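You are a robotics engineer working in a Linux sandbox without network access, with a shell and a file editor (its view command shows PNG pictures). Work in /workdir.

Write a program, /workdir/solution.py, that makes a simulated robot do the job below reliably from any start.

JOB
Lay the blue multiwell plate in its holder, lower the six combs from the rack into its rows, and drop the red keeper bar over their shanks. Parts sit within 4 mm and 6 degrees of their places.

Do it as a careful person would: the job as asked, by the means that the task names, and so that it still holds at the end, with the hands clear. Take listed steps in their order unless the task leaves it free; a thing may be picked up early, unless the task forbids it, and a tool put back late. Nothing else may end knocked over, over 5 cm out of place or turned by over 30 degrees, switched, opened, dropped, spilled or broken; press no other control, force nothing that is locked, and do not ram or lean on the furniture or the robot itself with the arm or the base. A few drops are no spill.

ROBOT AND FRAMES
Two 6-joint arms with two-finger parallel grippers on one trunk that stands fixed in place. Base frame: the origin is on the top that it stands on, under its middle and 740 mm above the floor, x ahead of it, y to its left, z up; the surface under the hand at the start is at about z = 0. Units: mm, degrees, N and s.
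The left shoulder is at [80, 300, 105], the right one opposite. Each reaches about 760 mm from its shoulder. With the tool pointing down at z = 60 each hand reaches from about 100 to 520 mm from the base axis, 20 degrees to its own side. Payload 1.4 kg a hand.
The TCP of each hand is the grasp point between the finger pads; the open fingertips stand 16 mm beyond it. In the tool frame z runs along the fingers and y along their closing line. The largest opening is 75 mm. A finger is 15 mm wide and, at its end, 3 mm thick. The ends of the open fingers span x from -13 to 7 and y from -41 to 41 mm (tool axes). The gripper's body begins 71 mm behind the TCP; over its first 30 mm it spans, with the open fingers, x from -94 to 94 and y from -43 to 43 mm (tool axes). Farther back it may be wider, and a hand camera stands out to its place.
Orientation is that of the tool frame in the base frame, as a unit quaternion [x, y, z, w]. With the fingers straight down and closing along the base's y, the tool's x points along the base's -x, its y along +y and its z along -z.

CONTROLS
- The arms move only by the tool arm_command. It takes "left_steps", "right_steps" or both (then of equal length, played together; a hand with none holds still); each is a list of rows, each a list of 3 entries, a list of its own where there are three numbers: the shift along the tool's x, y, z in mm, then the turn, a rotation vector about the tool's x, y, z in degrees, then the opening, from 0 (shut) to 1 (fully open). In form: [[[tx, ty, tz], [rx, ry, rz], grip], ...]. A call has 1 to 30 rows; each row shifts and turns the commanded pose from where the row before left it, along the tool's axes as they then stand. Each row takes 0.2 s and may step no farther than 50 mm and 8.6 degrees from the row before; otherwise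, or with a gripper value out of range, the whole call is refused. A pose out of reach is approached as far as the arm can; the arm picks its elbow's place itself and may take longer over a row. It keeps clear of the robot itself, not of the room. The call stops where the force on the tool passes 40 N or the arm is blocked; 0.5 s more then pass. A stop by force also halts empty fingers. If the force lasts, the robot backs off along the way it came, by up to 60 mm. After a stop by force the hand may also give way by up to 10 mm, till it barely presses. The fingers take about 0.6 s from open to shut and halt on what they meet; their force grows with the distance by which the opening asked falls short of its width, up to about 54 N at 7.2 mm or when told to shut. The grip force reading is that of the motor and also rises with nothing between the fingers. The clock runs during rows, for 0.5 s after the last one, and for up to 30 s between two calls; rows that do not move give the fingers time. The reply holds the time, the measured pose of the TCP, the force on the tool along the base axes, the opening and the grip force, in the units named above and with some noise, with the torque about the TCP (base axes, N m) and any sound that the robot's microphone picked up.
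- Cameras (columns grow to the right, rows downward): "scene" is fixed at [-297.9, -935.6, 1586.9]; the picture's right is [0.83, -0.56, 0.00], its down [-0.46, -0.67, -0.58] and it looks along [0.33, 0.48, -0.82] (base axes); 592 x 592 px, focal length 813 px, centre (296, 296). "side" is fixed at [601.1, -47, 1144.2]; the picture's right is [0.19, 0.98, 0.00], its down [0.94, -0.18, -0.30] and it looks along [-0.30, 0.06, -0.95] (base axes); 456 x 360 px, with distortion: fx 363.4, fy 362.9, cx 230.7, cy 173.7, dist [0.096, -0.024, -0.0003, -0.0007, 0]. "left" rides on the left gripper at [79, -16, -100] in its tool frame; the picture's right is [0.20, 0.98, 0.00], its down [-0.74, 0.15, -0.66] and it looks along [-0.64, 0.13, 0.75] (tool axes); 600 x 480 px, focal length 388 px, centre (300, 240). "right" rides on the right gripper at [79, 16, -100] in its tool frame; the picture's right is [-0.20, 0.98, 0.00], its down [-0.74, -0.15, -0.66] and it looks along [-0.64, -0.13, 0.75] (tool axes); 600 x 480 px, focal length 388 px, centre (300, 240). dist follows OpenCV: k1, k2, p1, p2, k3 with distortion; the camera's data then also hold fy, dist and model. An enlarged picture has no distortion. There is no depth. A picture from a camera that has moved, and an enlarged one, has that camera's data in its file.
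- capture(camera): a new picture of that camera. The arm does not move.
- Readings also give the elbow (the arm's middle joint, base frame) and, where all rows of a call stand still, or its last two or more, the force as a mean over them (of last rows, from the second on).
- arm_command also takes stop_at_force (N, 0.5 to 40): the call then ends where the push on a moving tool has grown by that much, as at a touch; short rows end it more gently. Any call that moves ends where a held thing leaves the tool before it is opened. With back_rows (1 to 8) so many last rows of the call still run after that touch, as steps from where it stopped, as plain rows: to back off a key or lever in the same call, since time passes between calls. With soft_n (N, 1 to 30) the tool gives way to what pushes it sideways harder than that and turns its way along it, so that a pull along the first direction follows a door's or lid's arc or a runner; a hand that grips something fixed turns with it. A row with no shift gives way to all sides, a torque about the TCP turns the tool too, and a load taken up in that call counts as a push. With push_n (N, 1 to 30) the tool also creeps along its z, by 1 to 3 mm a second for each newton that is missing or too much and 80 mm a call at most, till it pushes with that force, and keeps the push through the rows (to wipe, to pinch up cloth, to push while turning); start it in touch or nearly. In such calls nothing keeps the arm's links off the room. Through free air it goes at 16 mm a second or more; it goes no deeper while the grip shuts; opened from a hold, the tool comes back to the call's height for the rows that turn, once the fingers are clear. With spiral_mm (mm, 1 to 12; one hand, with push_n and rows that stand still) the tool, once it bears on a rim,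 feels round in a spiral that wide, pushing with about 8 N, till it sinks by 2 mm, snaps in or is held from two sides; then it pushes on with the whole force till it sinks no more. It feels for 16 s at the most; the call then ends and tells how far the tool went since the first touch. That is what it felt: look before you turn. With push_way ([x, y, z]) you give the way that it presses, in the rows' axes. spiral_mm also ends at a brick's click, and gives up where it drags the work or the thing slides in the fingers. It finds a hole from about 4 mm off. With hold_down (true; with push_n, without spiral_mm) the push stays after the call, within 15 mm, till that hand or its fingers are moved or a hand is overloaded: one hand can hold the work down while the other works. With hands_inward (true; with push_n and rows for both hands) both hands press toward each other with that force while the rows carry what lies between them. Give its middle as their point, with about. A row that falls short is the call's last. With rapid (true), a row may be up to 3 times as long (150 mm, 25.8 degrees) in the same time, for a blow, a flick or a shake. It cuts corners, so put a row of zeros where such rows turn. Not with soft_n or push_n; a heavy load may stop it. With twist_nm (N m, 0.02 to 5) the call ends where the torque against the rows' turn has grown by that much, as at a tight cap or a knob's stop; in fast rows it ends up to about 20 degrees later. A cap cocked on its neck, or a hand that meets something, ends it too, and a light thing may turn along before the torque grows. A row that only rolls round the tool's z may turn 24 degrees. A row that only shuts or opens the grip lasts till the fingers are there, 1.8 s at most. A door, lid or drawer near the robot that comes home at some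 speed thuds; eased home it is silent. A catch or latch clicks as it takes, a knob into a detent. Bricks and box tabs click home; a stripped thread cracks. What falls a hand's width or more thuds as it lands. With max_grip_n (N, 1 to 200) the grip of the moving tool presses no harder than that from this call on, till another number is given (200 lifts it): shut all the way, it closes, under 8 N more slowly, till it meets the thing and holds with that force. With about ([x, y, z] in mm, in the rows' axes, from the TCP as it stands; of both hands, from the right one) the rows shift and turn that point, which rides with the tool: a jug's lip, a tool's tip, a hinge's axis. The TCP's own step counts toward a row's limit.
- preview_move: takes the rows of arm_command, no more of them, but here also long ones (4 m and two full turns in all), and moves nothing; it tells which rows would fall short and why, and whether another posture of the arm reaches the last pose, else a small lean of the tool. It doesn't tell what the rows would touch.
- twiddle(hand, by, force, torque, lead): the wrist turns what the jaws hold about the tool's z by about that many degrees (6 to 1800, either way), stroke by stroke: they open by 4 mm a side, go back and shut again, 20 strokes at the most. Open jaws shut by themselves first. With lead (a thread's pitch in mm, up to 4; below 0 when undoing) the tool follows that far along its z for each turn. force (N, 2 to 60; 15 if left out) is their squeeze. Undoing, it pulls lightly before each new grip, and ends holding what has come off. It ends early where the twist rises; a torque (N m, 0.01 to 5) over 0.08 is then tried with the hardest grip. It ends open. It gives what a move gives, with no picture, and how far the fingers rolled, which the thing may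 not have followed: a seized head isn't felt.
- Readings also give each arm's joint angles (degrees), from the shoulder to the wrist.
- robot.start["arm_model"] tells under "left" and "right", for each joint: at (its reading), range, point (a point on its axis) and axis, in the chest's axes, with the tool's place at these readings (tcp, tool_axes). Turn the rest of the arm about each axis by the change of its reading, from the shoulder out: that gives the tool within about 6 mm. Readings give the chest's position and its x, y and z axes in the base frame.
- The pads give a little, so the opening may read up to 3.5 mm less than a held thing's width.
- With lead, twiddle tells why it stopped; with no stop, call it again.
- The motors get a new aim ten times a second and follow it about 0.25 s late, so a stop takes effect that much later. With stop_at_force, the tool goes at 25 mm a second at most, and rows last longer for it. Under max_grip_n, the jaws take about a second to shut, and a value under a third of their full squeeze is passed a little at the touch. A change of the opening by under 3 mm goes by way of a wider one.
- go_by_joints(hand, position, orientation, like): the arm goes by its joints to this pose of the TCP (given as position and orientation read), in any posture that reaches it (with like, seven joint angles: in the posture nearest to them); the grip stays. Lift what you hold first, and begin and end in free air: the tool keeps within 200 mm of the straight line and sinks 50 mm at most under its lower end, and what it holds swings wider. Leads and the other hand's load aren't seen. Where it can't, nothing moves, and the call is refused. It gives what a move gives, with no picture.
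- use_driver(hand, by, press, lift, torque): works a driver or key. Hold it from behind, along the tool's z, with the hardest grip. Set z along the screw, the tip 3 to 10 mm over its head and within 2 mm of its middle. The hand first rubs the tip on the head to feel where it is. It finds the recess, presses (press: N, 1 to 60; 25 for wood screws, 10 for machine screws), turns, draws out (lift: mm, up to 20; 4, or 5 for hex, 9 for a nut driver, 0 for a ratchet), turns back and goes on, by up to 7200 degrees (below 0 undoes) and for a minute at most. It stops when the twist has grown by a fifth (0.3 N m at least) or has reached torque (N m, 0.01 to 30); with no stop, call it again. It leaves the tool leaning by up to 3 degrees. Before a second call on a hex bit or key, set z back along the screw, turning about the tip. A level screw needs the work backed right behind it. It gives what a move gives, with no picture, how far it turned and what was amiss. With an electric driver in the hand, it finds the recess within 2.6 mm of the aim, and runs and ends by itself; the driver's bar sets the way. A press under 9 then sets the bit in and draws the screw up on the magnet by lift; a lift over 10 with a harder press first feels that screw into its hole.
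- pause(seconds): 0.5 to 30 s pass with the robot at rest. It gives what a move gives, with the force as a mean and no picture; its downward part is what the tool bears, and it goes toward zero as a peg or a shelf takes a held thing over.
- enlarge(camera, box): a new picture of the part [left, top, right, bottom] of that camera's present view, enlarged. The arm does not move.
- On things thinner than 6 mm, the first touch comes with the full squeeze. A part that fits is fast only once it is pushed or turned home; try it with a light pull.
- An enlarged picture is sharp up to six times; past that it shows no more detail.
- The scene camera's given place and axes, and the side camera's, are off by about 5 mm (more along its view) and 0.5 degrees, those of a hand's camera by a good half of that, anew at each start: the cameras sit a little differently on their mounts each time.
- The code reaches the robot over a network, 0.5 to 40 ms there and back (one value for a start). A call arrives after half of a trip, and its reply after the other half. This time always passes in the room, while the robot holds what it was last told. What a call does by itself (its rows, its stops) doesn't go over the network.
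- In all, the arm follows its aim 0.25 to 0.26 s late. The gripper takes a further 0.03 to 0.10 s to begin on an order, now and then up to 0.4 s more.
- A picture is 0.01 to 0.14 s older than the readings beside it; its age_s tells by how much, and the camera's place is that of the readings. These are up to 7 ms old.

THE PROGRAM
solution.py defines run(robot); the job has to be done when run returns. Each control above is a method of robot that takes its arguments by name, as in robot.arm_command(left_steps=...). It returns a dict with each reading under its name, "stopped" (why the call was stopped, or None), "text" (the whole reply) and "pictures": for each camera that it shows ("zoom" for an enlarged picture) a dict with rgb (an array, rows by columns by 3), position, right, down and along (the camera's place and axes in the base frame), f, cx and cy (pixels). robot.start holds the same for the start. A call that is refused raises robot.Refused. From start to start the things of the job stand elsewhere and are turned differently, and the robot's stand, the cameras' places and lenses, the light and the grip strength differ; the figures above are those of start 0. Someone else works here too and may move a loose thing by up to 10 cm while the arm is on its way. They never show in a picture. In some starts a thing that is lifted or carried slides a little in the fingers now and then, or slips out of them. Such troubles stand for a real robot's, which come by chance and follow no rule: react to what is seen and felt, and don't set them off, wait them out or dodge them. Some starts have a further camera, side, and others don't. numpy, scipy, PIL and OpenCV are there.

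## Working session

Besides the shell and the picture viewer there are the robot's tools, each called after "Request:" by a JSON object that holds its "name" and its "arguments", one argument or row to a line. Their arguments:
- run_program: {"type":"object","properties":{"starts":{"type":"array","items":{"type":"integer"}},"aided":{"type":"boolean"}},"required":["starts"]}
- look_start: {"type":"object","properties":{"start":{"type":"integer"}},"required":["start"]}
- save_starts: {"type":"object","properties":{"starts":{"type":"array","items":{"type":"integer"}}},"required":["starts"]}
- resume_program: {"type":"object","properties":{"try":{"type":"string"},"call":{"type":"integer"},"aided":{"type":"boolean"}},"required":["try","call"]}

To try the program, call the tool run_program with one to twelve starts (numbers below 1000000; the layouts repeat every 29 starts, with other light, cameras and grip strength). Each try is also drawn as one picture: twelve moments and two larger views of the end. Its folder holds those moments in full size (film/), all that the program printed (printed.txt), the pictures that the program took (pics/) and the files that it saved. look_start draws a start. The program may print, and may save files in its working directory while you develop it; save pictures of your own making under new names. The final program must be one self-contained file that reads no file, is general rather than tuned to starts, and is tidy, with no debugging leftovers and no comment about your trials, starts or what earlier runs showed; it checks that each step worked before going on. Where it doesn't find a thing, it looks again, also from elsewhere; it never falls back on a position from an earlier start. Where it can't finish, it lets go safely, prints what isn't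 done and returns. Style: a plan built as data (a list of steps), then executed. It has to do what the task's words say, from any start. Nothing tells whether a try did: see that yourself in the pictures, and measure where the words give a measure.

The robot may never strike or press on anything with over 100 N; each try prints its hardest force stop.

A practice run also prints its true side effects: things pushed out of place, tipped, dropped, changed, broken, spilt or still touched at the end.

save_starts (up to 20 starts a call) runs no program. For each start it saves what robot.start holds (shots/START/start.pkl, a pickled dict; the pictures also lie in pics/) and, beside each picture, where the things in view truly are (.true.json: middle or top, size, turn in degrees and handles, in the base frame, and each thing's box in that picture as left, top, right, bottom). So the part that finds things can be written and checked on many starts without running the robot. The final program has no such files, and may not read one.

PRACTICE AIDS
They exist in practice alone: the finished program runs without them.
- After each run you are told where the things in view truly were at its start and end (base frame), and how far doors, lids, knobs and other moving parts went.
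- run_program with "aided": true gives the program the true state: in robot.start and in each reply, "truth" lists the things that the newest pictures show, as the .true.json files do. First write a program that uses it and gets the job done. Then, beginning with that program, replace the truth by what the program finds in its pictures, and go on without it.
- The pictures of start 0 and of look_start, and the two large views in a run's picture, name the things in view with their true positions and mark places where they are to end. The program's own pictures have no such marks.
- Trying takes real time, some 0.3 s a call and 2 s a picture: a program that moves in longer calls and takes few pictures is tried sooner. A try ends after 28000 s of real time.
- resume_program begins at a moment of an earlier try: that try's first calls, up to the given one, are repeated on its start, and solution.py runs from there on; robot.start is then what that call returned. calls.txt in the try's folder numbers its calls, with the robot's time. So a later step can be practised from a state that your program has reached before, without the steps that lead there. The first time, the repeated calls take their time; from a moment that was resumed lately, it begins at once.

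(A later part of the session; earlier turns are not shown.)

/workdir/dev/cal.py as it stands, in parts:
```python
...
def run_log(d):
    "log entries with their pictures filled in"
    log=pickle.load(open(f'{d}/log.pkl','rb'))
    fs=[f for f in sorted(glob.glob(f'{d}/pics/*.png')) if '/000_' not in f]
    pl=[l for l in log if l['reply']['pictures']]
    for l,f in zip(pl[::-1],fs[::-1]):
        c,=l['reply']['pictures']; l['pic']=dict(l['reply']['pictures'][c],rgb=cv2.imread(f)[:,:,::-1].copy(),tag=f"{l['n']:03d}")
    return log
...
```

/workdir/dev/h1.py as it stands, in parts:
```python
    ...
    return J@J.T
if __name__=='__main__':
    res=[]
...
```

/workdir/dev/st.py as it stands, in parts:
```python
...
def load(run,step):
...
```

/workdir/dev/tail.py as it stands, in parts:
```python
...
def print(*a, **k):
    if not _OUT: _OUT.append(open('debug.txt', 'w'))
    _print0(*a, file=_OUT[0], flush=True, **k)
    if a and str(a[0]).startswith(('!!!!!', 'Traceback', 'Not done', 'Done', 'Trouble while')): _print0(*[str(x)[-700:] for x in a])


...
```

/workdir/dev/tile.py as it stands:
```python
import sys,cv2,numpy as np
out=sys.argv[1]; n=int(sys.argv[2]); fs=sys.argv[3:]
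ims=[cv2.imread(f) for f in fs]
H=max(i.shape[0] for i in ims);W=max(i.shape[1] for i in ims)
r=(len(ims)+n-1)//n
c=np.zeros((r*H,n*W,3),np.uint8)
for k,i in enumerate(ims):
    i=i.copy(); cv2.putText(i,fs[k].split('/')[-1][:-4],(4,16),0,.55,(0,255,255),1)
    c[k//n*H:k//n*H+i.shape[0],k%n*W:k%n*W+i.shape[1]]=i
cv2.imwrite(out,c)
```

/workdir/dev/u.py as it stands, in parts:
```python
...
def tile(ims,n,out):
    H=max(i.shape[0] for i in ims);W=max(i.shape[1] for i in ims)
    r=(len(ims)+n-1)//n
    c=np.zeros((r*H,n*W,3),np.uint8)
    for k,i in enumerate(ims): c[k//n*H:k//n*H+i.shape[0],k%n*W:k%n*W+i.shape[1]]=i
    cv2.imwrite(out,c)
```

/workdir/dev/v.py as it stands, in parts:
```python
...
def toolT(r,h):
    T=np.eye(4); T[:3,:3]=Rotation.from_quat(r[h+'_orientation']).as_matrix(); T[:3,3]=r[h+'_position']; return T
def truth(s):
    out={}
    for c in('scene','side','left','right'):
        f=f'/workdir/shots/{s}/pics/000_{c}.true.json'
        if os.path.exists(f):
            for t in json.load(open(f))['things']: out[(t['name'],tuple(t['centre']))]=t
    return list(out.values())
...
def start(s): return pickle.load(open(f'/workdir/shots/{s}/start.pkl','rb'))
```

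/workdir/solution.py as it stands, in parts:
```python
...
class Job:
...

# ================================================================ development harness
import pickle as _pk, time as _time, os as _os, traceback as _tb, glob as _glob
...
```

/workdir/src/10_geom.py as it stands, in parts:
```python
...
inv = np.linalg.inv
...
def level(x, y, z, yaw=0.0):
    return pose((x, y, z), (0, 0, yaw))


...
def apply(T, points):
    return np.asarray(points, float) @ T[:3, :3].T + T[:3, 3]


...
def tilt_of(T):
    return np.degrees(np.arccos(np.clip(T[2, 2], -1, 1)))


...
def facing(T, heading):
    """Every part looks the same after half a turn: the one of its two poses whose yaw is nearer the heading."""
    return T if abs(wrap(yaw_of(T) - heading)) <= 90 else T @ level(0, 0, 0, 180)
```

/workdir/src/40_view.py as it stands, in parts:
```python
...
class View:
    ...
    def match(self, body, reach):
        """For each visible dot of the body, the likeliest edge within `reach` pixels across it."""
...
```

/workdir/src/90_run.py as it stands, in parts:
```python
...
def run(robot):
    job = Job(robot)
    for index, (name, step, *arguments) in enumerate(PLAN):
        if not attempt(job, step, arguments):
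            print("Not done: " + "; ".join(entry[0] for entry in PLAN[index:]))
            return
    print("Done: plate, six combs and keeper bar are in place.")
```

View /workdir/v/a.jpg

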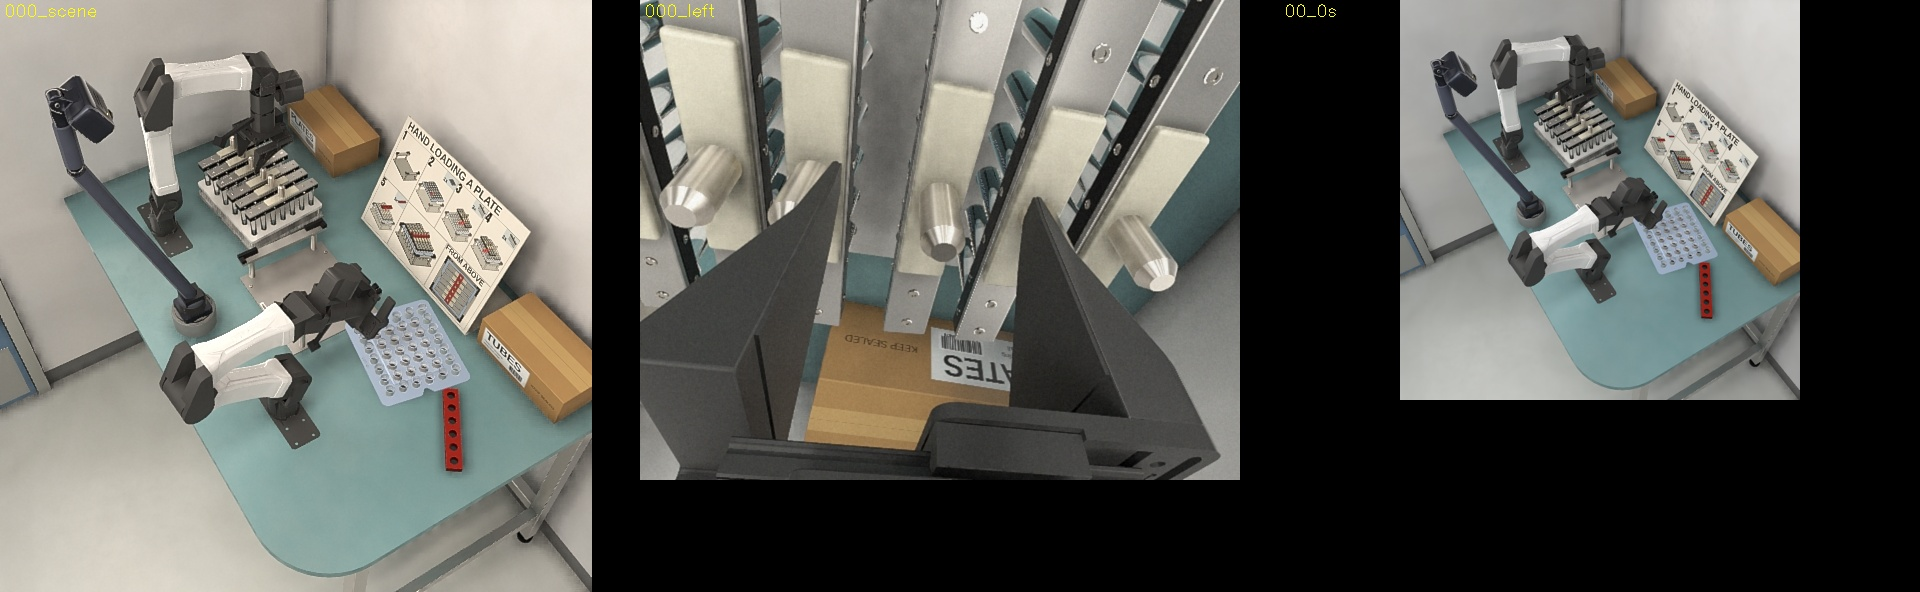

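```bash
cd /workdir/dev && python - <<'EOF'
from v import *
np.set_printoptions(suppress=True,precision=0,linewidth=200)
rows={}
for f in sorted(glob.glob('/workdir/runs/01[3-6]_start*/start.pkl')+glob.glob('/workdir/shots/*/start.pkl')):
    d=os.path.dirname(f); s=int(d.split('/')[-1].split('start')[-1]); st=pickle.load(open(f,'rb'))
    ts=st.get('truth') or truth(s)
    r=[t for t in ts if 'six-row' in t['name']]; cs=[t for t in ts if 'pipette comb' in t['name']]
    if not r: continue
    R=facing(level(*r[0]['centre'][:2],0,r[0]['yaw']),0); T=toolT(st,'left')
    first=open(d+'/debug.txt').read().split('\n')[1].split('gap')[-1] if os.path.exists(d+'/debug.txt') else ''
    if s not in rows or first: rows[s]=f"{s} in rack {apply(inv(R),T[:3,3])} lean {180-tilt_of(T):.0f} gap {st['left_finger_gap']} F0 {np.array(st['left_ft_force'])} comb tilts {sorted(c['tilt'] for c in cs)[-2:]} right z {st['right_position'][2]:.0f} | {first}"
for s in sorted(rows): print(rows[s])
EOF
```

```text
0 in rack [-117.   10.  129.] lean 1 gap 75.0 F0 [-0. -1.  0.] comb tilts [2, 2] right z 125 |  75.0 F [0.4, 0.0, 0.0]  
1 in rack [ 16. -81. 131.] lean 2 gap 75.0 F0 [-1. -1.  0.] comb tilts [2, 2] right z 125 | 
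2 in rack [-203.   98.  129.] lean 1 gap 74.9 F0 [-0.  0.  0.] comb tilts [2, 2] right z 112 |  74.9 F [0.0, -0.7, -0.7]  
3 in rack [ -3.  -2. 138.] lean 1 gap 75.1 F0 [-0.  0.  1.] comb tilts [2, 2] right z 135 |  75.1 F [-0.4, -1.6, 0.2]  
4 in rack [ 94. -52. 133.] lean 1 gap 75.1 F0 [-1.  0. -0.] comb tilts [2, 2] right z 114 |  75.1 F [2.3, 0.2, 1.2]  
5 in rack [-63. -43. 133.] lean 0 gap 75.0 F0 [-0. -0. -0.] comb tilts [2, 2] right z 129 |  75.0 F [0.5, 0.1, -0.1]  
6 in rack [-86. 121. 131.] lean 1 gap 75.0 F0 [ 0. -1.  1.] comb tilts [2, 2] right z 127 |  75.0 F [0.1, -0.4, -1.0]  
7 in rack [ 74.  43. 136.] lean 0 gap 75.0 F0 [-0. -0. -1.] comb tilts [2, 2] right z 103 |  75.0 F [3.5, 0.3, 2.4]  
8 in rack [-94.   8. 132.] lean 1 gap 75.0 F0 [-0. -0. -0.] comb tilts [2, 2] right z 127 |  75.0 F [0.9, -0.6, 1.1]  
10 in rack [ 99.  65. 135.] lean 0 gap 75.0 F0 [ 0. -0. -1.] comb tilts [2, 2] right z 117 |  75.0 F [0.1, 0.6, -0.1]  
11 in rack [ 10. -41. 127.] lean 1 gap 74.9 F0 [0. 0. 0.] comb tilts [2, 2] right z 124 |  74.9 F [1.2, 0.2, 0.9]  
12 in rack [-118.   -1.  135.] lean 1 gap 74.9 F0 [-0.  0.  1.] comb tilts [2, 2] right z 132 |  74.9 F [-1.2, 0.7, -2.0]  
13 in rack [-80.   0. 133.] lean 1 gap 74.9 F0 [-0. -0.  0.] comb tilts [2, 2] right z 134 |  74.9 F [-0.4, -0.4, -0.2]  
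15 in rack [ 71. -90. 134.] lean 1 gap 75.0 F0 [ 1. -0.  0.] comb tilts [2, 2] right z 129 |  75.0 F [-0.1, -0.8, -1.2]  
16 in rack [ 31.  13. 145.] lean 1 gap 75.1 F0 [ 0. -0.  1.] comb tilts [2, 2] right z 131 |  75.1 F [0.0, 0.8, 0.2]  
17 in rack [ 98.  44. 134.] lean 1 gap 75.0 F0 [ 0.  0. -1.] comb tilts [1, 2] right z 124 |  75.0 F [2.9, 0.3, 1.6]  
18 in rack [ 39.  81. 139.] lean 1 gap 75.2 F0 [ 0. -1.  0.] comb tilts [2, 2] right z 134 |  75.2 F [0.6, 0.1, 0.8]  
19 in rack [ 76. -34. 177.] lean 28 gap 74.9 F0 [ 1. -0. -1.] comb tilts [2, 2] right z 129 |  74.9 F [-0.9, -0.1, -0.6]  
29 in rack [-117.   10.  129.] lean 1 gap 75.0 F0 [ 0.  0. -0.] comb tilts [2, 2] right z 125 |  75.0 F [0.4, -1.2, -0.6]  
30 in rack [ 18. -82. 139.] lean 1 gap 74.9 F0 [1. 0. 1.] comb tilts [2, 2] right z 125 |  74.9 F [-0.2, 0.3, -0.1]  
31 in rack [-202.   97.  129.] lean 1 gap 75.1 F0 [ 0.  0. -0.] comb tilts [2, 2] right z 111 |  75.1 F [0.7, 0.7, 0.4]  
32 in rack [-11.  20. 152.] lean 1 gap 67.7 F0 [1. 2. 1.] comb tilts [2, 2] right z 133 |  68.6 F [1.8, -1.0, -36.3]  
33 in rack [ 92. -52. 133.] lean 1 gap 74.9 F0 [-0.  0.  0.] comb tilts [2, 2] right z 114 |  74.9 F [-1.1, 0.2, -1.3]  
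34 in rack [-63. -43. 133.] lean 0 gap 74.9 F0 [-1.  1.  0.] comb tilts [2, 2] right z 129 |  74.9 F [-1.4, -0.2, -2.6]  
35 in rack [-86. 121. 131.] lean 0 gap 75.0 F0 [ 1. -0.  0.] comb tilts [2, 2] right z 127 |  75.0 F [0.1, 1.1, -0.8]  
39 in rack [ 98.  65. 135.] lean 0 gap 75.0 F0 [ 0. -0.  1.] comb tilts [2, 2] right z 117 |  75.0 F [-3.1, -0.5, -3.3]  
40 in rack [-67.  42. 130.] lean 1 gap 75.0 F0 [-0. -0. -1.] comb tilts [2, 2] right z 124 |  75.0 F [1.0, -0.4, -0.5]  
```

```bash
cd /workdir && awk '/step 3 lower comb 1/{c++} c==1' runs/016_start31/debug.txt | grep -v -E "error|seek|holder|zoom" | sed -n 16,80p | cut -c1-150
```

```text
 66 t=81.5 l at [327.5 198.2 244.3] miss [-3.2  3.1  1.2 -0.2 -0.1 -0.1] gap 15.1 F [-0.6, 0.0, -2.7]  
   fit 067_left: comb 1 207/0.82 | cam 
      comb 1 [330.9 197.5 110.6 | -0.1 -0.6 -23.8] truth off [-2.7  3.9 -3.4] yaw 0.2 tilt 2
 68 t=86.0 l at [353.  -15.  248.5] miss [-4.3  2.9  5.2 -0.1 -0.   0.1] gap 15.1 F [-1.6, 1.6, -4.5]  
   fit 069_left: comb 1 210/0.83 | cam 
      comb 1 [354.8 -16.6 115.0 | -0.0 -0.0 -89.8] truth off [ 1.8  3.4 -3. ] yaw 0.2 tilt 1
   fit 070_right: comb 1 276/0.86 | cam 
      comb 1 [351.6 -18.2 117.5 | -0.2 -0.6 -89.9] truth off [-1.1  2.6 -0.5] yaw 0.1 tilt 1
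 72 t=88.4 l at [377.6 -15.  240.1] miss [-4.9  3.1  4.3 -0.4 -0.1  0.1] gap 15.1 F [-1.7, 0.7, -3.2]  
 73 t=89.3 l at [381.9 -16.6 237.7] miss [-0.6  1.5  1.9 -0.1 -0.1  0.1] gap 15.1 F [-1.4, 1.3, -3.5]  
 74 t=90.2 l at [382.2 -17.6 237.3] miss [-0.2  0.6  1.5 -0.  -0.1  0. ] gap 15.1 F [-0.2, 0.2, -2.4]  
   fit 075_left: comb 1 201/0.80 | cam 
      comb 1 [384.0 -18.8 103.8 | 0.1 -0.1 -89.9] truth off [-2.1  2.2 -0.2] yaw 0.1 tilt 0
   fit 076_right: comb 1 271/0.85 | cam 
      comb 1 [375.3 -25.1 105.4 | -0.8 -0.6 -91.8] truth off [-9.6 -3.4  1.4] yaw -1.8 tilt 0
 78 t=92.4 l at [382.  -19.9 232.1] miss [-0.4 -1.5 -3.6  0.4  0.6 -0.5] gap 15.1 F [0.8, -1.2, 0.4]  
 79 t=93.3 l at [382.6 -19.1 235.1] miss [ 0.2 -0.8 -0.6  0.1  0.  -0.3] gap 15.1 F [1.3, -1.8, -0.8]  
   fit 080_left: comb 1 193/0.76 | cam 
      comb 1 [384.9 -21.3 101.2 | 0.2 0.0 -90.2] truth off [-9.3 -5.3  0.2] yaw -2.2 tilt 1
   fit 081_right: comb 1 268/0.84 | cam 
      comb 1 [389.6 -16.2 101.2 | 1.0 0.3 -89.4] truth off [-5.7 -0.6  0.1] yaw -1.4 tilt 1
      comb 1 [393.5 -13.4 100.3 | 1.0 0.5 -88.2] truth off [-1.8  1.9 -0.7] yaw -0.2 tilt 1
 83 t=95.5 l at [383.8 -16.3 239.4] miss [ 1.4  1.8  3.5 -0.1 -0.6  0.4] gap 15.1 F [-2.1, 1.7, -4.4]  
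 84 t=96.4 l at [382.6 -17.5 238.3] miss [ 0.2  0.5  2.4 -0.2 -0.2  0.2] gap 15.1 F [1.3, 0.5, -2.1]  
   fit 085_left: comb 1 193/0.76 | cam 
      comb 1 [385.0 -19.9 104.3 | 0.3 -0.0 -89.7] truth off [-2.4 -0.9 -0.7] yaw 0.3 tilt 0
   fit 086_right: comb 1 256/0.81 | cam 
      comb 1 [376.0 -24.2 106.4 | -0.7 -0.5 -91.5] truth off [-10.1  -4.6   1.3] yaw -1.5 tilt 0
      comb 1 [376.9 -23.7 106.1 | -0.6 -0.5 -91.4] truth off [-9.4 -4.1  1.1] yaw -1.4 tilt 0
 88 t=98.5 l at [380.  -19.7 236.3] miss [-2.2 -1.7  0.2 -0.   0.7 -0.6] gap 15.1 F [0.9, 0.3, -2.3]  
 89 t=99.4 l at [382.2 -19.  235.1] miss [ 0.  -1.  -1.  -0.   0.2 -0.2] gap 15.1 F [1.9, -1.4, -1.2]  
 90 t=100.3 l at [382.7 -18.2 234.5] miss [ 0.5 -0.2 -1.5  0.1  0.   0. ] gap 15.1 F [1.5, -2.2, 0.1]  
   fit 091_left: comb 1 191/0.76 | cam 
      comb 1 [384.7 -20.1 100.5 | 0.2 0.2 -89.8] truth off [-7.5 -3.4  0.5] yaw -1.8 tilt 1
   fit 092_right: comb 1 274/0.86 | cam 
      comb 1 [391.0 -15.2 99.6 | 0.8 0.2 -88.8] truth off [-2.1  1.4 -0.4] yaw -0.8 tilt 1
      comb 1 [392.3 -14.6 99.5 | 1.1 0.5 -88.1] truth off [-1.1  1.7 -0.5] yaw -0.1 tilt 1
!!!!! step 3 call 93: the comb 1 won't line up with its place
Trouble: the comb 1 won't line up with its place
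 94 t=102.5 r at [ 168.2 -180.3  225.1] miss [ 1.2 -0.5 -0.9  0.1 -0.1 -0. ] gap 75.1 F [0.3, -0.6, -1.1]  
```

```bash
cd /workdir && awk '/step 3 lower comb 1/{c++} c==1' runs/016_start31/debug.txt | awk '/fit 069_left/{p=1} /fit 085_left/{p=0} p' | cut -c1-170; cd runs/016_start31;  python ../../dev/tile.py /workdir/v/a.jpg 3 o_070_right.jpg o_076_right.jpg o_081_right.jpg o_075_left.jpg o_077_zoom.jpg o_082_zoom.jpg
```

```text
   fit 069_left: comb 1 210/0.83 | cam 
      comb 1 [354.8 -16.6 115.0 | -0.0 -0.0 -89.8] truth off [ 1.8  3.4 -3. ] yaw 0.2 tilt 1
   fit 070_right: holder 232/0.84 | cam [ 1.5 -3.5 -5.5  0.4  0.6  0.5]
      right error [-0.6  0.2  1.4  2.2  0.6  3.9  6.1 -0.2]
   seek comb 1 in 070_right: 278/0.86 [347.5 -21.7 118.2 | -0.2 -0.8 -91.0] off [-7.3 -5.1  3.2 -0.8  0.2 -1.2] 0.9s
   fit 070_right: comb 1 276/0.86 | cam 
   fit 071_zoom: comb 1 28/0.85 | cam 
      comb 1 [351.6 -18.2 117.5 | -0.2 -0.6 -89.9] truth off [-1.1  2.6 -0.5] yaw 0.1 tilt 1
   fit 069_left: holder 7/0.70, plate 21/0.78 | cam [-0.1  0.2  0.2  0.   0.3  0.1]
   fit 070_right: holder 231/0.84, plate 101/0.83, comb 1 276/0.86 | cam [ 0.3 -0.2 -0.2  0.1  0.   0. ]
   fit 071_zoom: holder 151/0.81, plate 217/0.82, comb 1 28/0.85 | cam [ 0.1 -0.1 -0.5 -0.  -0.  -0. ]
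   fit 069_left: holder 7/0.70, plate 21/0.84, comb 1 210/0.83 | cam [ 0.5 -0.6  0.1  0.1  0.2 -0. ]
      left error [ 0.1 -0.6  0.4 -0.2  0.6  1.2 -4.5  0.2]
 72 t=88.4 l at [377.6 -15.  240.1] miss [-4.9  3.1  4.3 -0.4 -0.1  0.1] gap 15.1 F [-1.7, 0.7, -3.2]  
 73 t=89.3 l at [381.9 -16.6 237.7] miss [-0.6  1.5  1.9 -0.1 -0.1  0.1] gap 15.1 F [-1.4, 1.3, -3.5]  
 74 t=90.2 l at [382.2 -17.6 237.3] miss [-0.2  0.6  1.5 -0.  -0.1  0. ] gap 15.1 F [-0.2, 0.2, -2.4]  
   fit 075_left: comb 1 201/0.80 | cam 
      comb 1 [384.0 -18.8 103.8 | 0.1 -0.1 -89.9] truth off [-2.1  2.2 -0.2] yaw 0.1 tilt 0
   fit 076_right: holder 225/0.82 | cam [ 0.  -0.  -0.1  0.  -0.   0. ]
      right error [-0.6  0.2  1.4  2.1  0.6  3.9  6.  -0.2]
   seek comb 1 in 076_right: 269/0.85 [375.1 -25.3 105.4 | -0.8 -0.6 -91.9] off [-9.  -6.5  1.7 -0.5  0.9 -2. ] 0.4s
   fit 076_right: comb 1 271/0.85 | cam 
   fit 077_zoom: comb 1 10/0.16 | cam 
      comb 1 [375.3 -25.1 105.4 | -0.8 -0.6 -91.8] truth off [-9.6 -3.4  1.4] yaw -1.8 tilt 0
   fit 075_left: holder 11/0.73, plate 8/0.17 | cam [-2.6  0.7 -1.4  0.8  1.3 -0.9]
   fit 076_right: holder 228/0.83, plate 103/0.85, comb 1 271/0.85 | cam [ 0.1 -0.1  0.1  0.   0.  -0. ]
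   fit 077_zoom: holder 157/0.80, plate 228/0.76, comb 1 10/0.16 | cam [ 0.1 -0.2 -0.4  0.  -0.  -0. ]
   fit 075_left: holder 1/0.08, plate 0/0.00, comb 1 204/0.82 | cam [ 0.3 -0.3 -0.4 -0.1  0.  -0.1]
      left error [ 0.6 -0.7  0.1  0.7 -1.1  0.4 -2.7 -1.3]
 78 t=92.4 l at [382.  -19.9 232.1] miss [-0.4 -1.5 -3.6  0.4  0.6 -0.5] gap 15.1 F [0.8, -1.2, 0.4]  
 79 t=93.3 l at [382.6 -19.1 235.1] miss [ 0.2 -0.8 -0.6  0.1  0.  -0.3] gap 15.1 F [1.3, -1.8, -0.8]  
   fit 080_left: comb 1 193/0.76 | cam 
      comb 1 [384.9 -21.3 101.2 | 0.2 0.0 -90.2] truth off [-9.3 -5.3  0.2] yaw -2.2 tilt 1
   fit 081_right: holder 226/0.82 | cam [-0. -0. -0.  0. -0. -0.]
      right error [-0.6  0.2  1.4  2.1  0.6  3.9  6.  -0.2]
   seek comb 1 in 081_right: 270/0.85 [382.5 -21.4 102.2 | 0.3 -0.0 -90.7] off [-2.4 -0.1  1.  -0.  -0.1 -0.5] 0.5s
   fit 081_right: comb 1 268/0.84 | cam 
   fit 082_zoom: comb 1 6/0.17 | cam 
      comb 1 [389.6 -16.2 101.2 | 1.0 0.3 -89.4] truth off [-5.7 -0.6  0.1] yaw -1.4 tilt 1
   fit 080_left: holder 20/1.00, plate 34/0.71 | cam [ 2.  -0.  -0.   0.4 -0.1  1.1]
   fit 081_right: holder 227/0.82, plate 101/0.83, comb 1 271/0.85 | cam [ 0.1 -0.1 -0.   0.   0.   0. ]
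   fit 082_zoom: holder 164/0.80, plate 233/0.77, comb 1 29/0.78 | cam [ 0.   0.  -0.4 -0.  -0.  -0. ]
   fit 080_left: holder 22/0.96, plate 35/0.67, comb 1 199/0.79 | cam [-0.2 -0.2 -0.5 -0.1  0.   0.1]
      comb 1 [393.5 -13.4 100.3 | 1.0 0.5 -88.2] truth off [-1.8  1.9 -0.7] yaw -0.2 tilt 1
      left error [ 0.1 -0.6  0.3  0.   0.5  1.1 -3.5 -0.1]
 83 t=95.5 l at [383.8 -16.3 239.4] miss [ 1.4  1.8  3.5 -0.1 -0.6  0.4] gap 15.1 F [-2.1, 1.7, -4.4]  
 84 t=96.4 l at [382.6 -17.5 238.3] miss [ 0.2  0.5  2.4 -0.2 -0.2  0.2] gap 15.1 F [1.3, 0.5, -2.1]  
```

View /workdir/v/a.jpg

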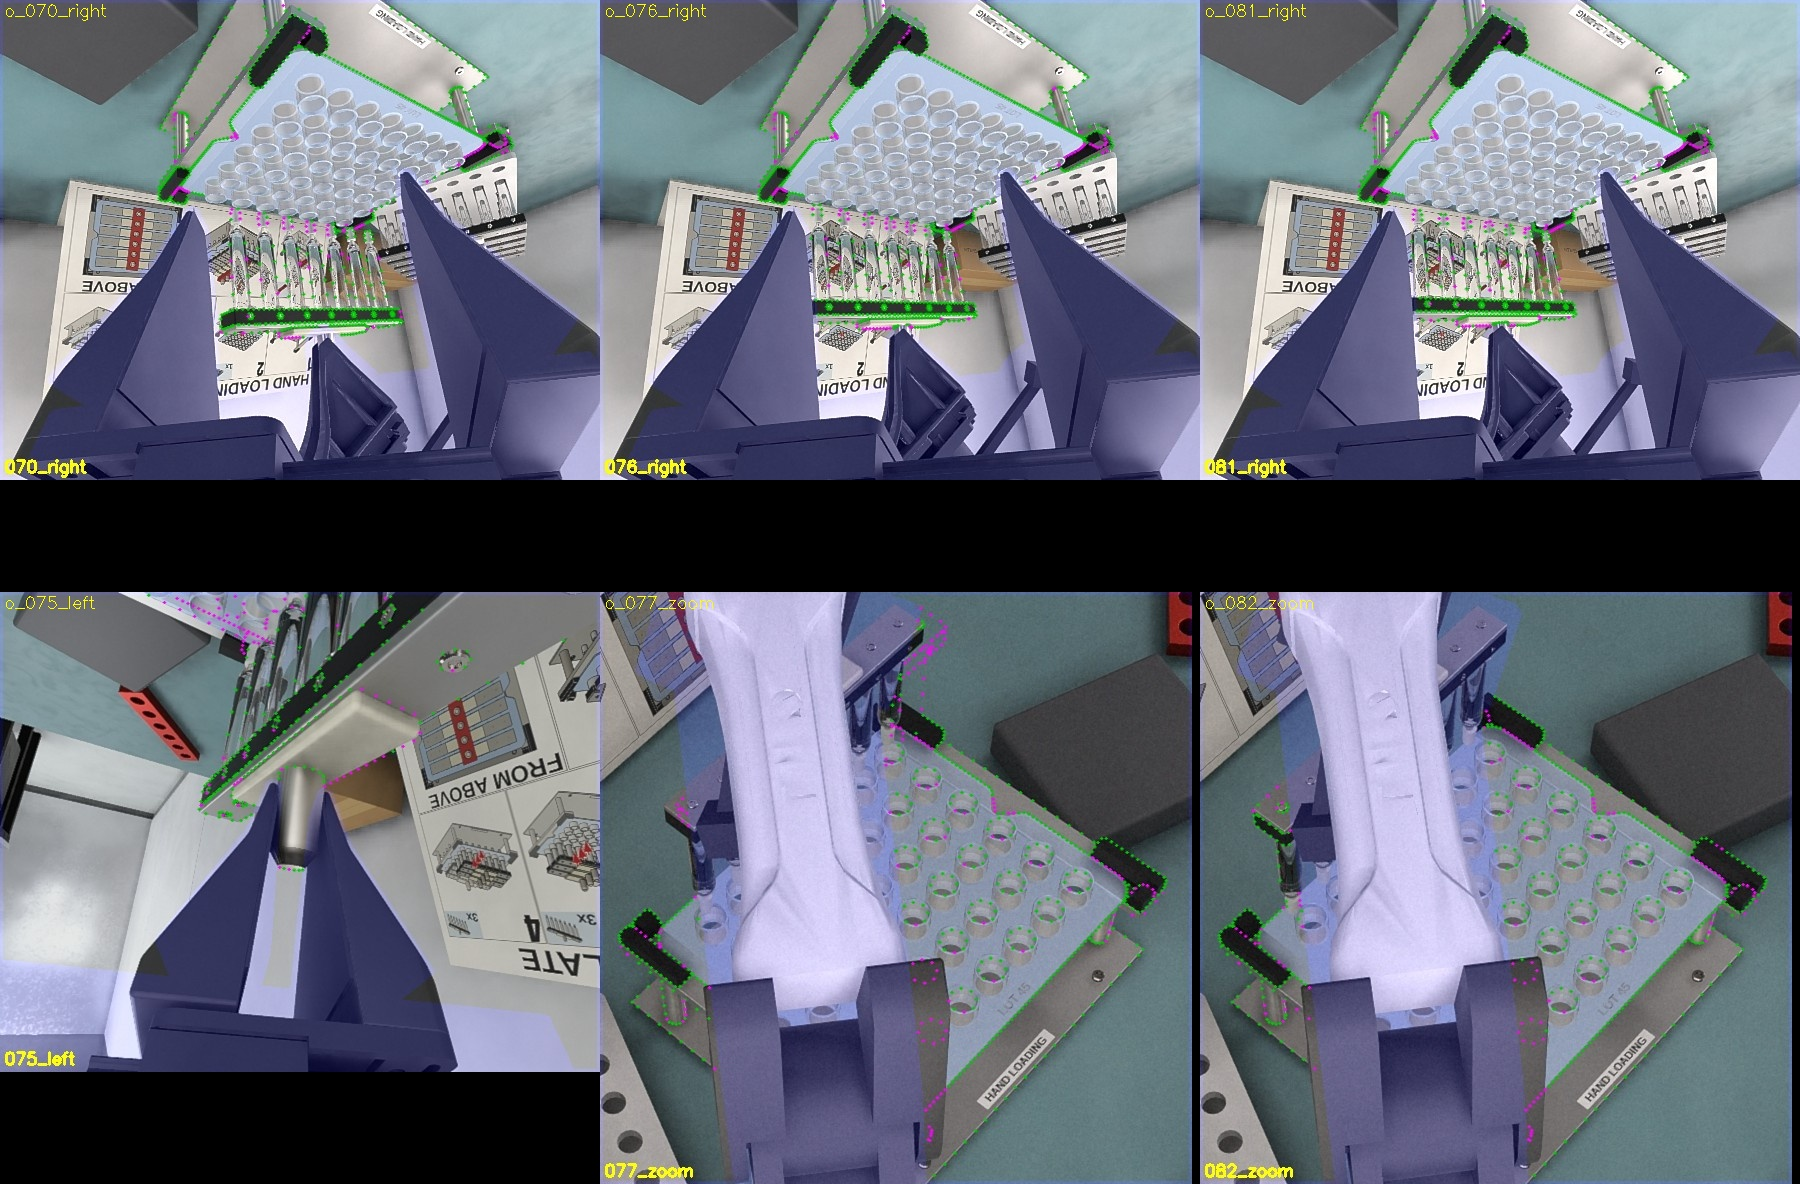

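```bash
cd /workdir && python - <<'EOF'
import re,glob,numpy as np,collections
E=collections.defaultdict(list); pics=collections.defaultdict(dict)
for d in sorted(glob.glob('runs/01[56]_start*')):
    L=open(d+'/debug.txt').read().split('\n'); rows=[]; last=None; inm=False; k=0
    for l in L:
        if l.startswith('====='): k=0
        m=re.match(r'   seek (comb \d|plate|keeper bar) in (\d+)_(right|left)',l)
        m2=re.match(r'   fit (\d+)_(right|left): holder \S+, .*(comb \d|plate|keeper bar) \S+ \|',l)
        m3=re.match(r'      (comb \d|plate|keeper bar) \[.*truth off \[(.*)\] yaw (\S+)',l)
        if m3: last=(m3[1],[float(x) for x in m3[2].split()],float(m3[3])) if not inm or m3[1]==inm else last
        if m2 and not inm: inm=m2[3]; tag=m2[1]
        if inm and 'error' in l:
            rows.append((inm,k,*last[1],last[2])); k+=1
            if k>1: pics[d][inm]=tag
            inm=False
    if len(rows)<10: continue
    off=np.median([r[2:5] for r in rows if r[1]>0 and 'comb' in r[0]],0)
    for r in rows: E[r[0],min(r[1],1)].append(np.r_[np.array(r[2:5])-off,r[5]])
np.set_printoptions(suppress=True,precision=1)
for k in sorted(E):
    a=np.array(E[k]); print(k,len(a),'mean',a.mean(0),'sd',a.std(0),'max',np.abs(a).max(0))
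print(pics['runs/016_start31'],pics['runs/016_start35'])
import subprocess
d='runs/016_start35'
subprocess.run(['python','dev/tile.py','v/a.jpg','3']+[f'{d}/o_{pics[d][f"comb {i}"]}_right.jpg' for i in range(1,7)])
EOF
```

```text
('comb 1', 0) 20 mean [-0.1  0.1 -0.  -0.1] sd [0.3 0.5 0.3 0.5] max [0.8 1.1 0.7 1.1]
('comb 1', 1) 36 mean [-0.1  0.   0.  -0.1] sd [0.4 0.7 0.3 0.4] max [1.  1.6 0.6 1. ]
('comb 2', 0) 20 mean [-0.2  0.   0.1  0.1] sd [0.3 0.4 0.4 0.4] max [0.7 0.7 0.9 1. ]
('comb 2', 1) 36 mean [-0.   0.   0.  -0.1] sd [0.4 0.5 0.3 0.4] max [1.1 1.2 1.  0.9]
('comb 3', 0) 20 mean [-0.1 -0.2 -0.1  0.1] sd [0.5 0.6 0.3 0.4] max [1.4 1.7 0.9 0.8]
('comb 3', 1) 38 mean [-0.  -0.1 -0.1 -0.2] sd [0.3 0.4 0.4 0.4] max [1.  0.9 0.8 0.9]
('comb 4', 0) 20 mean [ 0.1 -0.9 -0.3 -0.1] sd [0.8 1.7 1.1 0.5] max [2.3 5.3 4.1 1.2]
('comb 4', 1) 44 mean [ 0.1  0.  -0.1 -0.1] sd [0.7 0.7 0.6 0.5] max [3.2 2.2 2.8 1. ]
('comb 5', 0) 20 mean [ 0.3 -0.2 -0.5 -0.1] sd [0.7 1.6 1.  0.4] max [1.5 5.7 4.3 0.8]
('comb 5', 1) 39 mean [ 0.1  0.1 -0.  -0. ] sd [0.6 0.9 0.6 0.5] max [1.5 2.4 2.2 1.2]
('comb 6', 0) 20 mean [ 0.6 -0.4 -0.2  0. ] sd [1.3 1.5 0.7 0.5] max [6.  6.4 2.6 1.2]
('comb 6', 1) 26 mean [-0.6 -0.7 -0.2  0.1] sd [6.1 1.8 0.9 0.6] max [29.5  9.4  4.   2. ]
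('plate', 0) 41 mean [ 0.1 -0.   0.1  0. ] sd [0.4 0.5 0.4 0.5] max [0.8 1.2 1.1 0.9]
('plate', 1) 79 mean [-0.4 -0.2  0.2 -0.1] sd [1.4 1.2 0.5 0.5] max [8.5 6.8 1.6 1.8]
{'plate': '115', 'comb 1': '158', 'comb 2': '191', 'comb 3': '228', 'comb 4': '275', 'comb 5': '313', 'comb 6': '355'} {'plate': '076', 'comb 1': '116', 'comb 2': '159', 'comb 3': '197', 'comb 4': '247', 'comb 5': '290', 'comb 6': '326'}[ WARN:0@0.007] global loadsave.cpp:275 findDecoder imread_('runs/016_start35/o_116_right.jpg'): can't open/read file: check file path/integrity
[ WARN:0@0.008] global loadsave.cpp:275 findDecoder imread_('runs/016_start35/o_159_right.jpg'): can't open/read file: check file path/integrity
[ WARN:0@0.008] global loadsave.cpp:275 findDecoder imread_('runs/016_start35/o_197_right.jpg'): can't open/read file: check file path/integrity
[ WARN:0@0.008] global loadsave.cpp:275 findDecoder imread_('runs/016_start35/o_247_right.jpg'): can't open/read file: check file path/integrity
[ WARN:0@0.008] global loadsave.cpp:275 findDecoder imread_('runs/016_start35/o_290_right.jpg'): can't open/read file: check file path/integrity
Traceback (most recent call last):
  File "/workdir/dev/tile.py", line 4, in <module>
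    H=max(i.shape[0] for i in ims);W=max(i.shape[1] for i in ims)
  File "/workdir/dev/tile.py", line 4, in <genexpr>
    H=max(i.shape[0] for i in ims);W=max(i.shape[1] for i in ims)
          ^^^^^^^
AttributeError: 'NoneType' object has no attribute 'shape'
```

View /workdir/v/a.jpg

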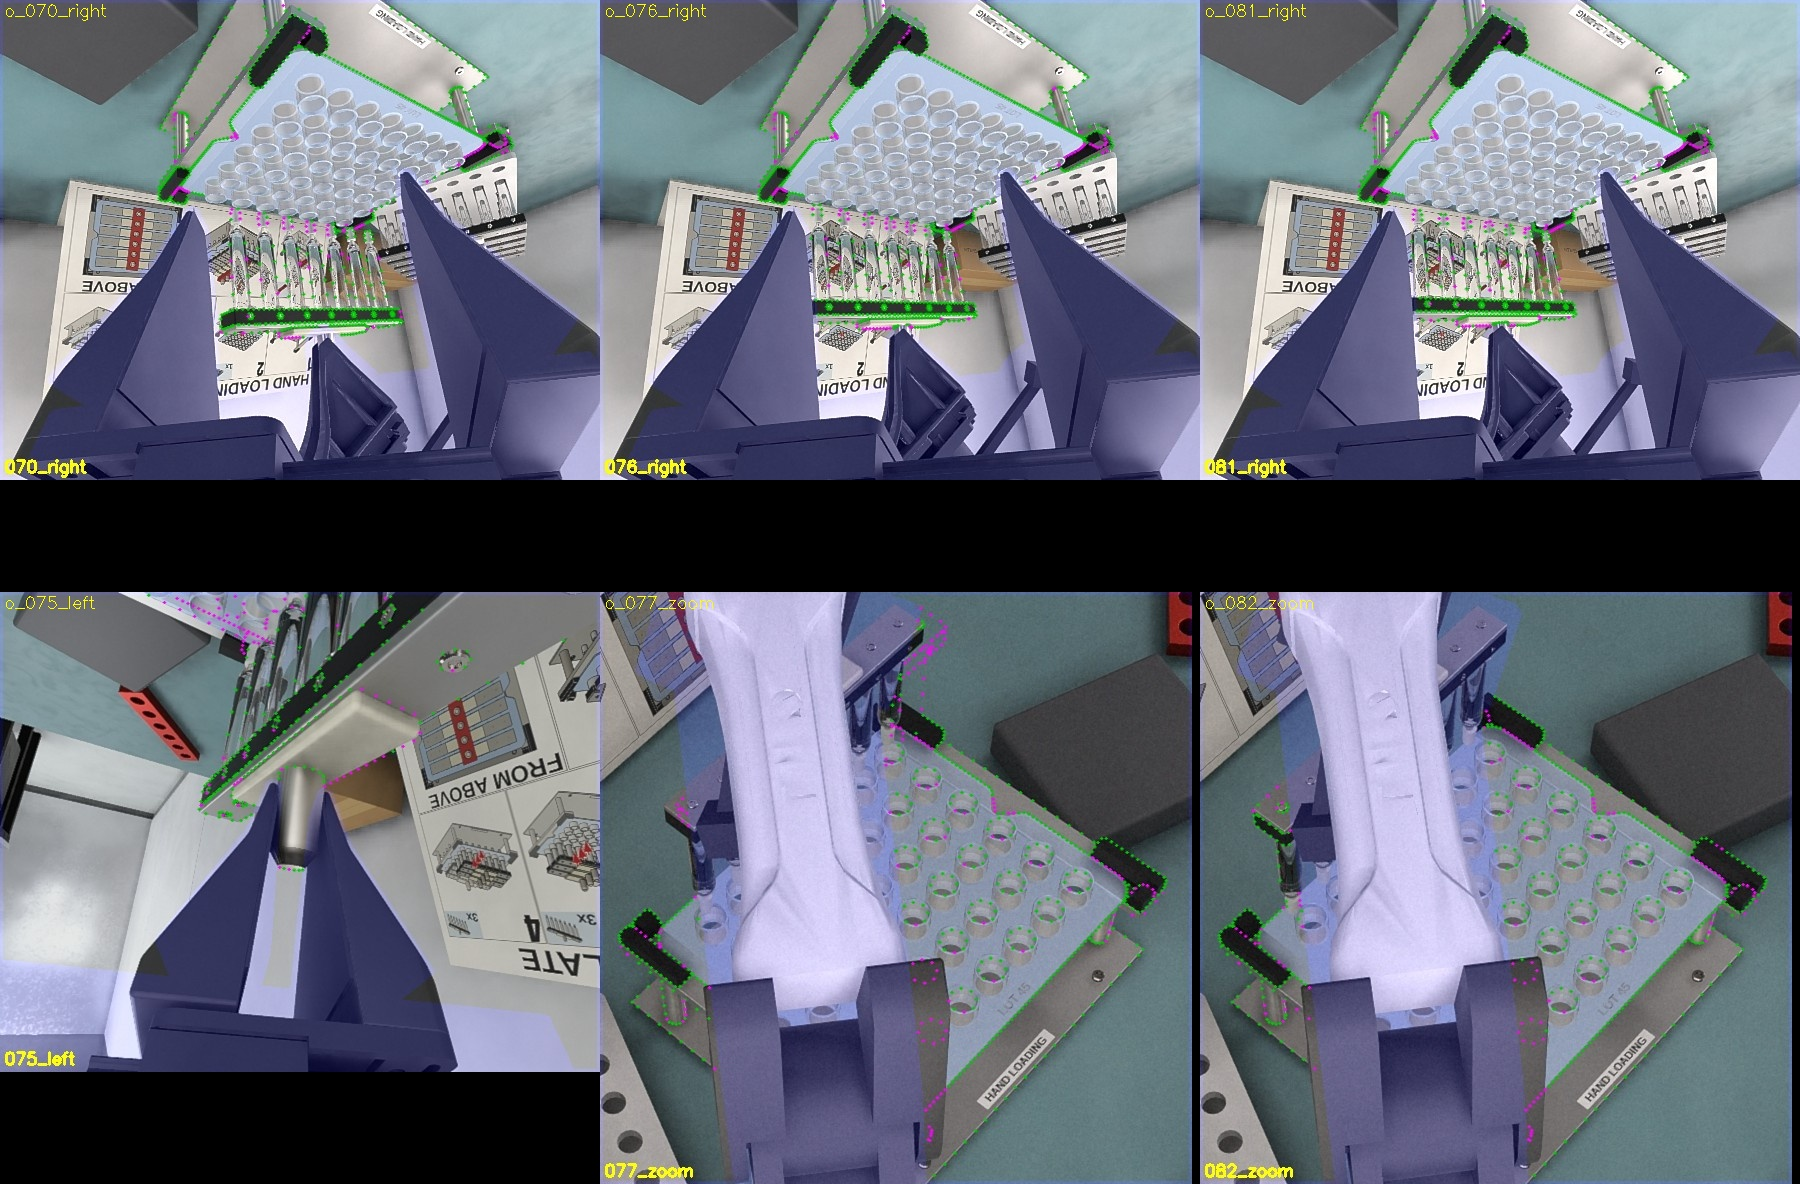

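```bash
cd /workdir/dev && cat > replay.py <<'EOF'
"replay a logged run with its own code, and save the job's state at each measure / sits"
import sys,os,pickle,copy
from cal import run_log
from multiprocessing import Pool
def replay(run):
    d='/workdir/runs/'+run; log=run_log(d); G={}
    exec(compile(open(d+'/solution.py').read().split('# ================================================================ dev')[0],run,'exec'),G)
    class R:
        start=pickle.load(open(d+'/start.pkl','rb')); i=0
        class Refused(Exception): pass
        def __getattr__(s,name):
            def call(**k):
                e=log[s.i]; s.i+=1
                assert e['name']==name,(run,e['n'],name)
                r=dict(e['reply'])
                if 'pic' in e: r['pictures']={c:e['pic'] for c in r['pictures']}
                return r
            return call
    r=R(); out=[]; Job=G['Job']
    def state(job):
        B=[job.holder,job.plate,job.rack,job.bar]+job.combs
        return copy.deepcopy(dict(n=r.i,T={b.name:b.T for b in B},held={b.name:getattr(b,'held',None) for b in B},placed=[b.name for b in job.placed],fix=job.scene_fix,
            arms={a.side:{k:v for k,v in a.__dict__.items() if k not in('robot','load')} for a in (job.left,job.right)}))
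    m0,s0=Job.measure,Job.sits
    def measure(job,arm,watcher,part):
        st=state(job); st.update(kind='measure',side=arm.side,part=part.name); out.append(st); m0(job,arm,watcher,part); st['result']=part.T
    def sits(job,watcher,part,goal):
        st=state(job); st.update(kind='sits',side=watcher.side,part=part.name,goal=goal); out.append(st); st['ok']=s0(job,watcher,part,goal); st['result']=part.T; return st['ok']
    Job.measure,Job.sits=measure,sits
    G['print']=lambda *a:None
    try: G['run'](r)
    except Exception as e: print(run,'broke',repr(e)[:100])
    pickle.dump(out,open(d+'/moments.pkl','wb')); return run,len(out),r.i,len(log)
if __name__=='__main__':
    with Pool(2) as p:
        for x in p.imap_unordered(replay,sys.argv[1:]): print(x,flush=True)
EOF
OMP_NUM_THREADS=1 nohup python replay.py $(cd ../runs; ls -d 016_* 015_*) > ../v/replay.log 2>&1 &
sleep 420; cat ../v/replay.log
```

```text
('015_start0', 40, 336, 336)
('015_start12', 38, 317, 317)
('015_start15', 38, 313, 313)
('015_start16', 0, 40, 40)
('015_start13', 42, 334, 334)
('015_start18', 38, 317, 317)
('015_start17', 38, 325, 325)
('015_start3', 39, 327, 327)
('015_start19', 35, 314, 314)
('015_start7', 7, 90, 90)
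('015_start4', 48, 364, 364)
('015_start8', 41, 328, 328)
```

```bash
cd /workdir; cat v/replay.log; pgrep -af replay.py; ls runs/016_*/moments.pkl 2>/dev/null
```

```text
('015_start0', 40, 336, 336)
('015_start12', 38, 317, 317)
('015_start15', 38, 313, 313)
('015_start16', 0, 40, 40)
('015_start13', 42, 334, 334)
('015_start18', 38, 317, 317)
('015_start17', 38, 325, 325)
('015_start3', 39, 327, 327)
('015_start19', 35, 314, 314)
('015_start7', 7, 90, 90)
('015_start4', 48, 364, 364)
('015_start8', 41, 328, 328)
('016_start16', 40, 344, 344)
('016_start19', 37, 327, 327)
('016_start29', 35, 305, 305)
('016_start30', 38, 309, 309)
('016_start32', 8, 111, 111)
('016_start31', 48, 370, 370)
('016_start33', 34, 303, 303)
('016_start34', 43, 347, 347)
('016_start35', 41, 341, 341)
('016_start39', 36, 299, 299)
('016_start7', 12, 144, 144)
('016_start40', 37, 318, 318)
runs/016_start16/moments.pkl
runs/016_start19/moments.pkl
runs/016_start29/moments.pkl
runs/016_start30/moments.pkl
runs/016_start31/moments.pkl
runs/016_start32/moments.pkl
runs/016_start33/moments.pkl
runs/016_start34/moments.pkl
runs/016_start35/moments.pkl
runs/016_start39/moments.pkl
runs/016_start40/moments.pkl
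runs/016_start7/moments.pkl
```

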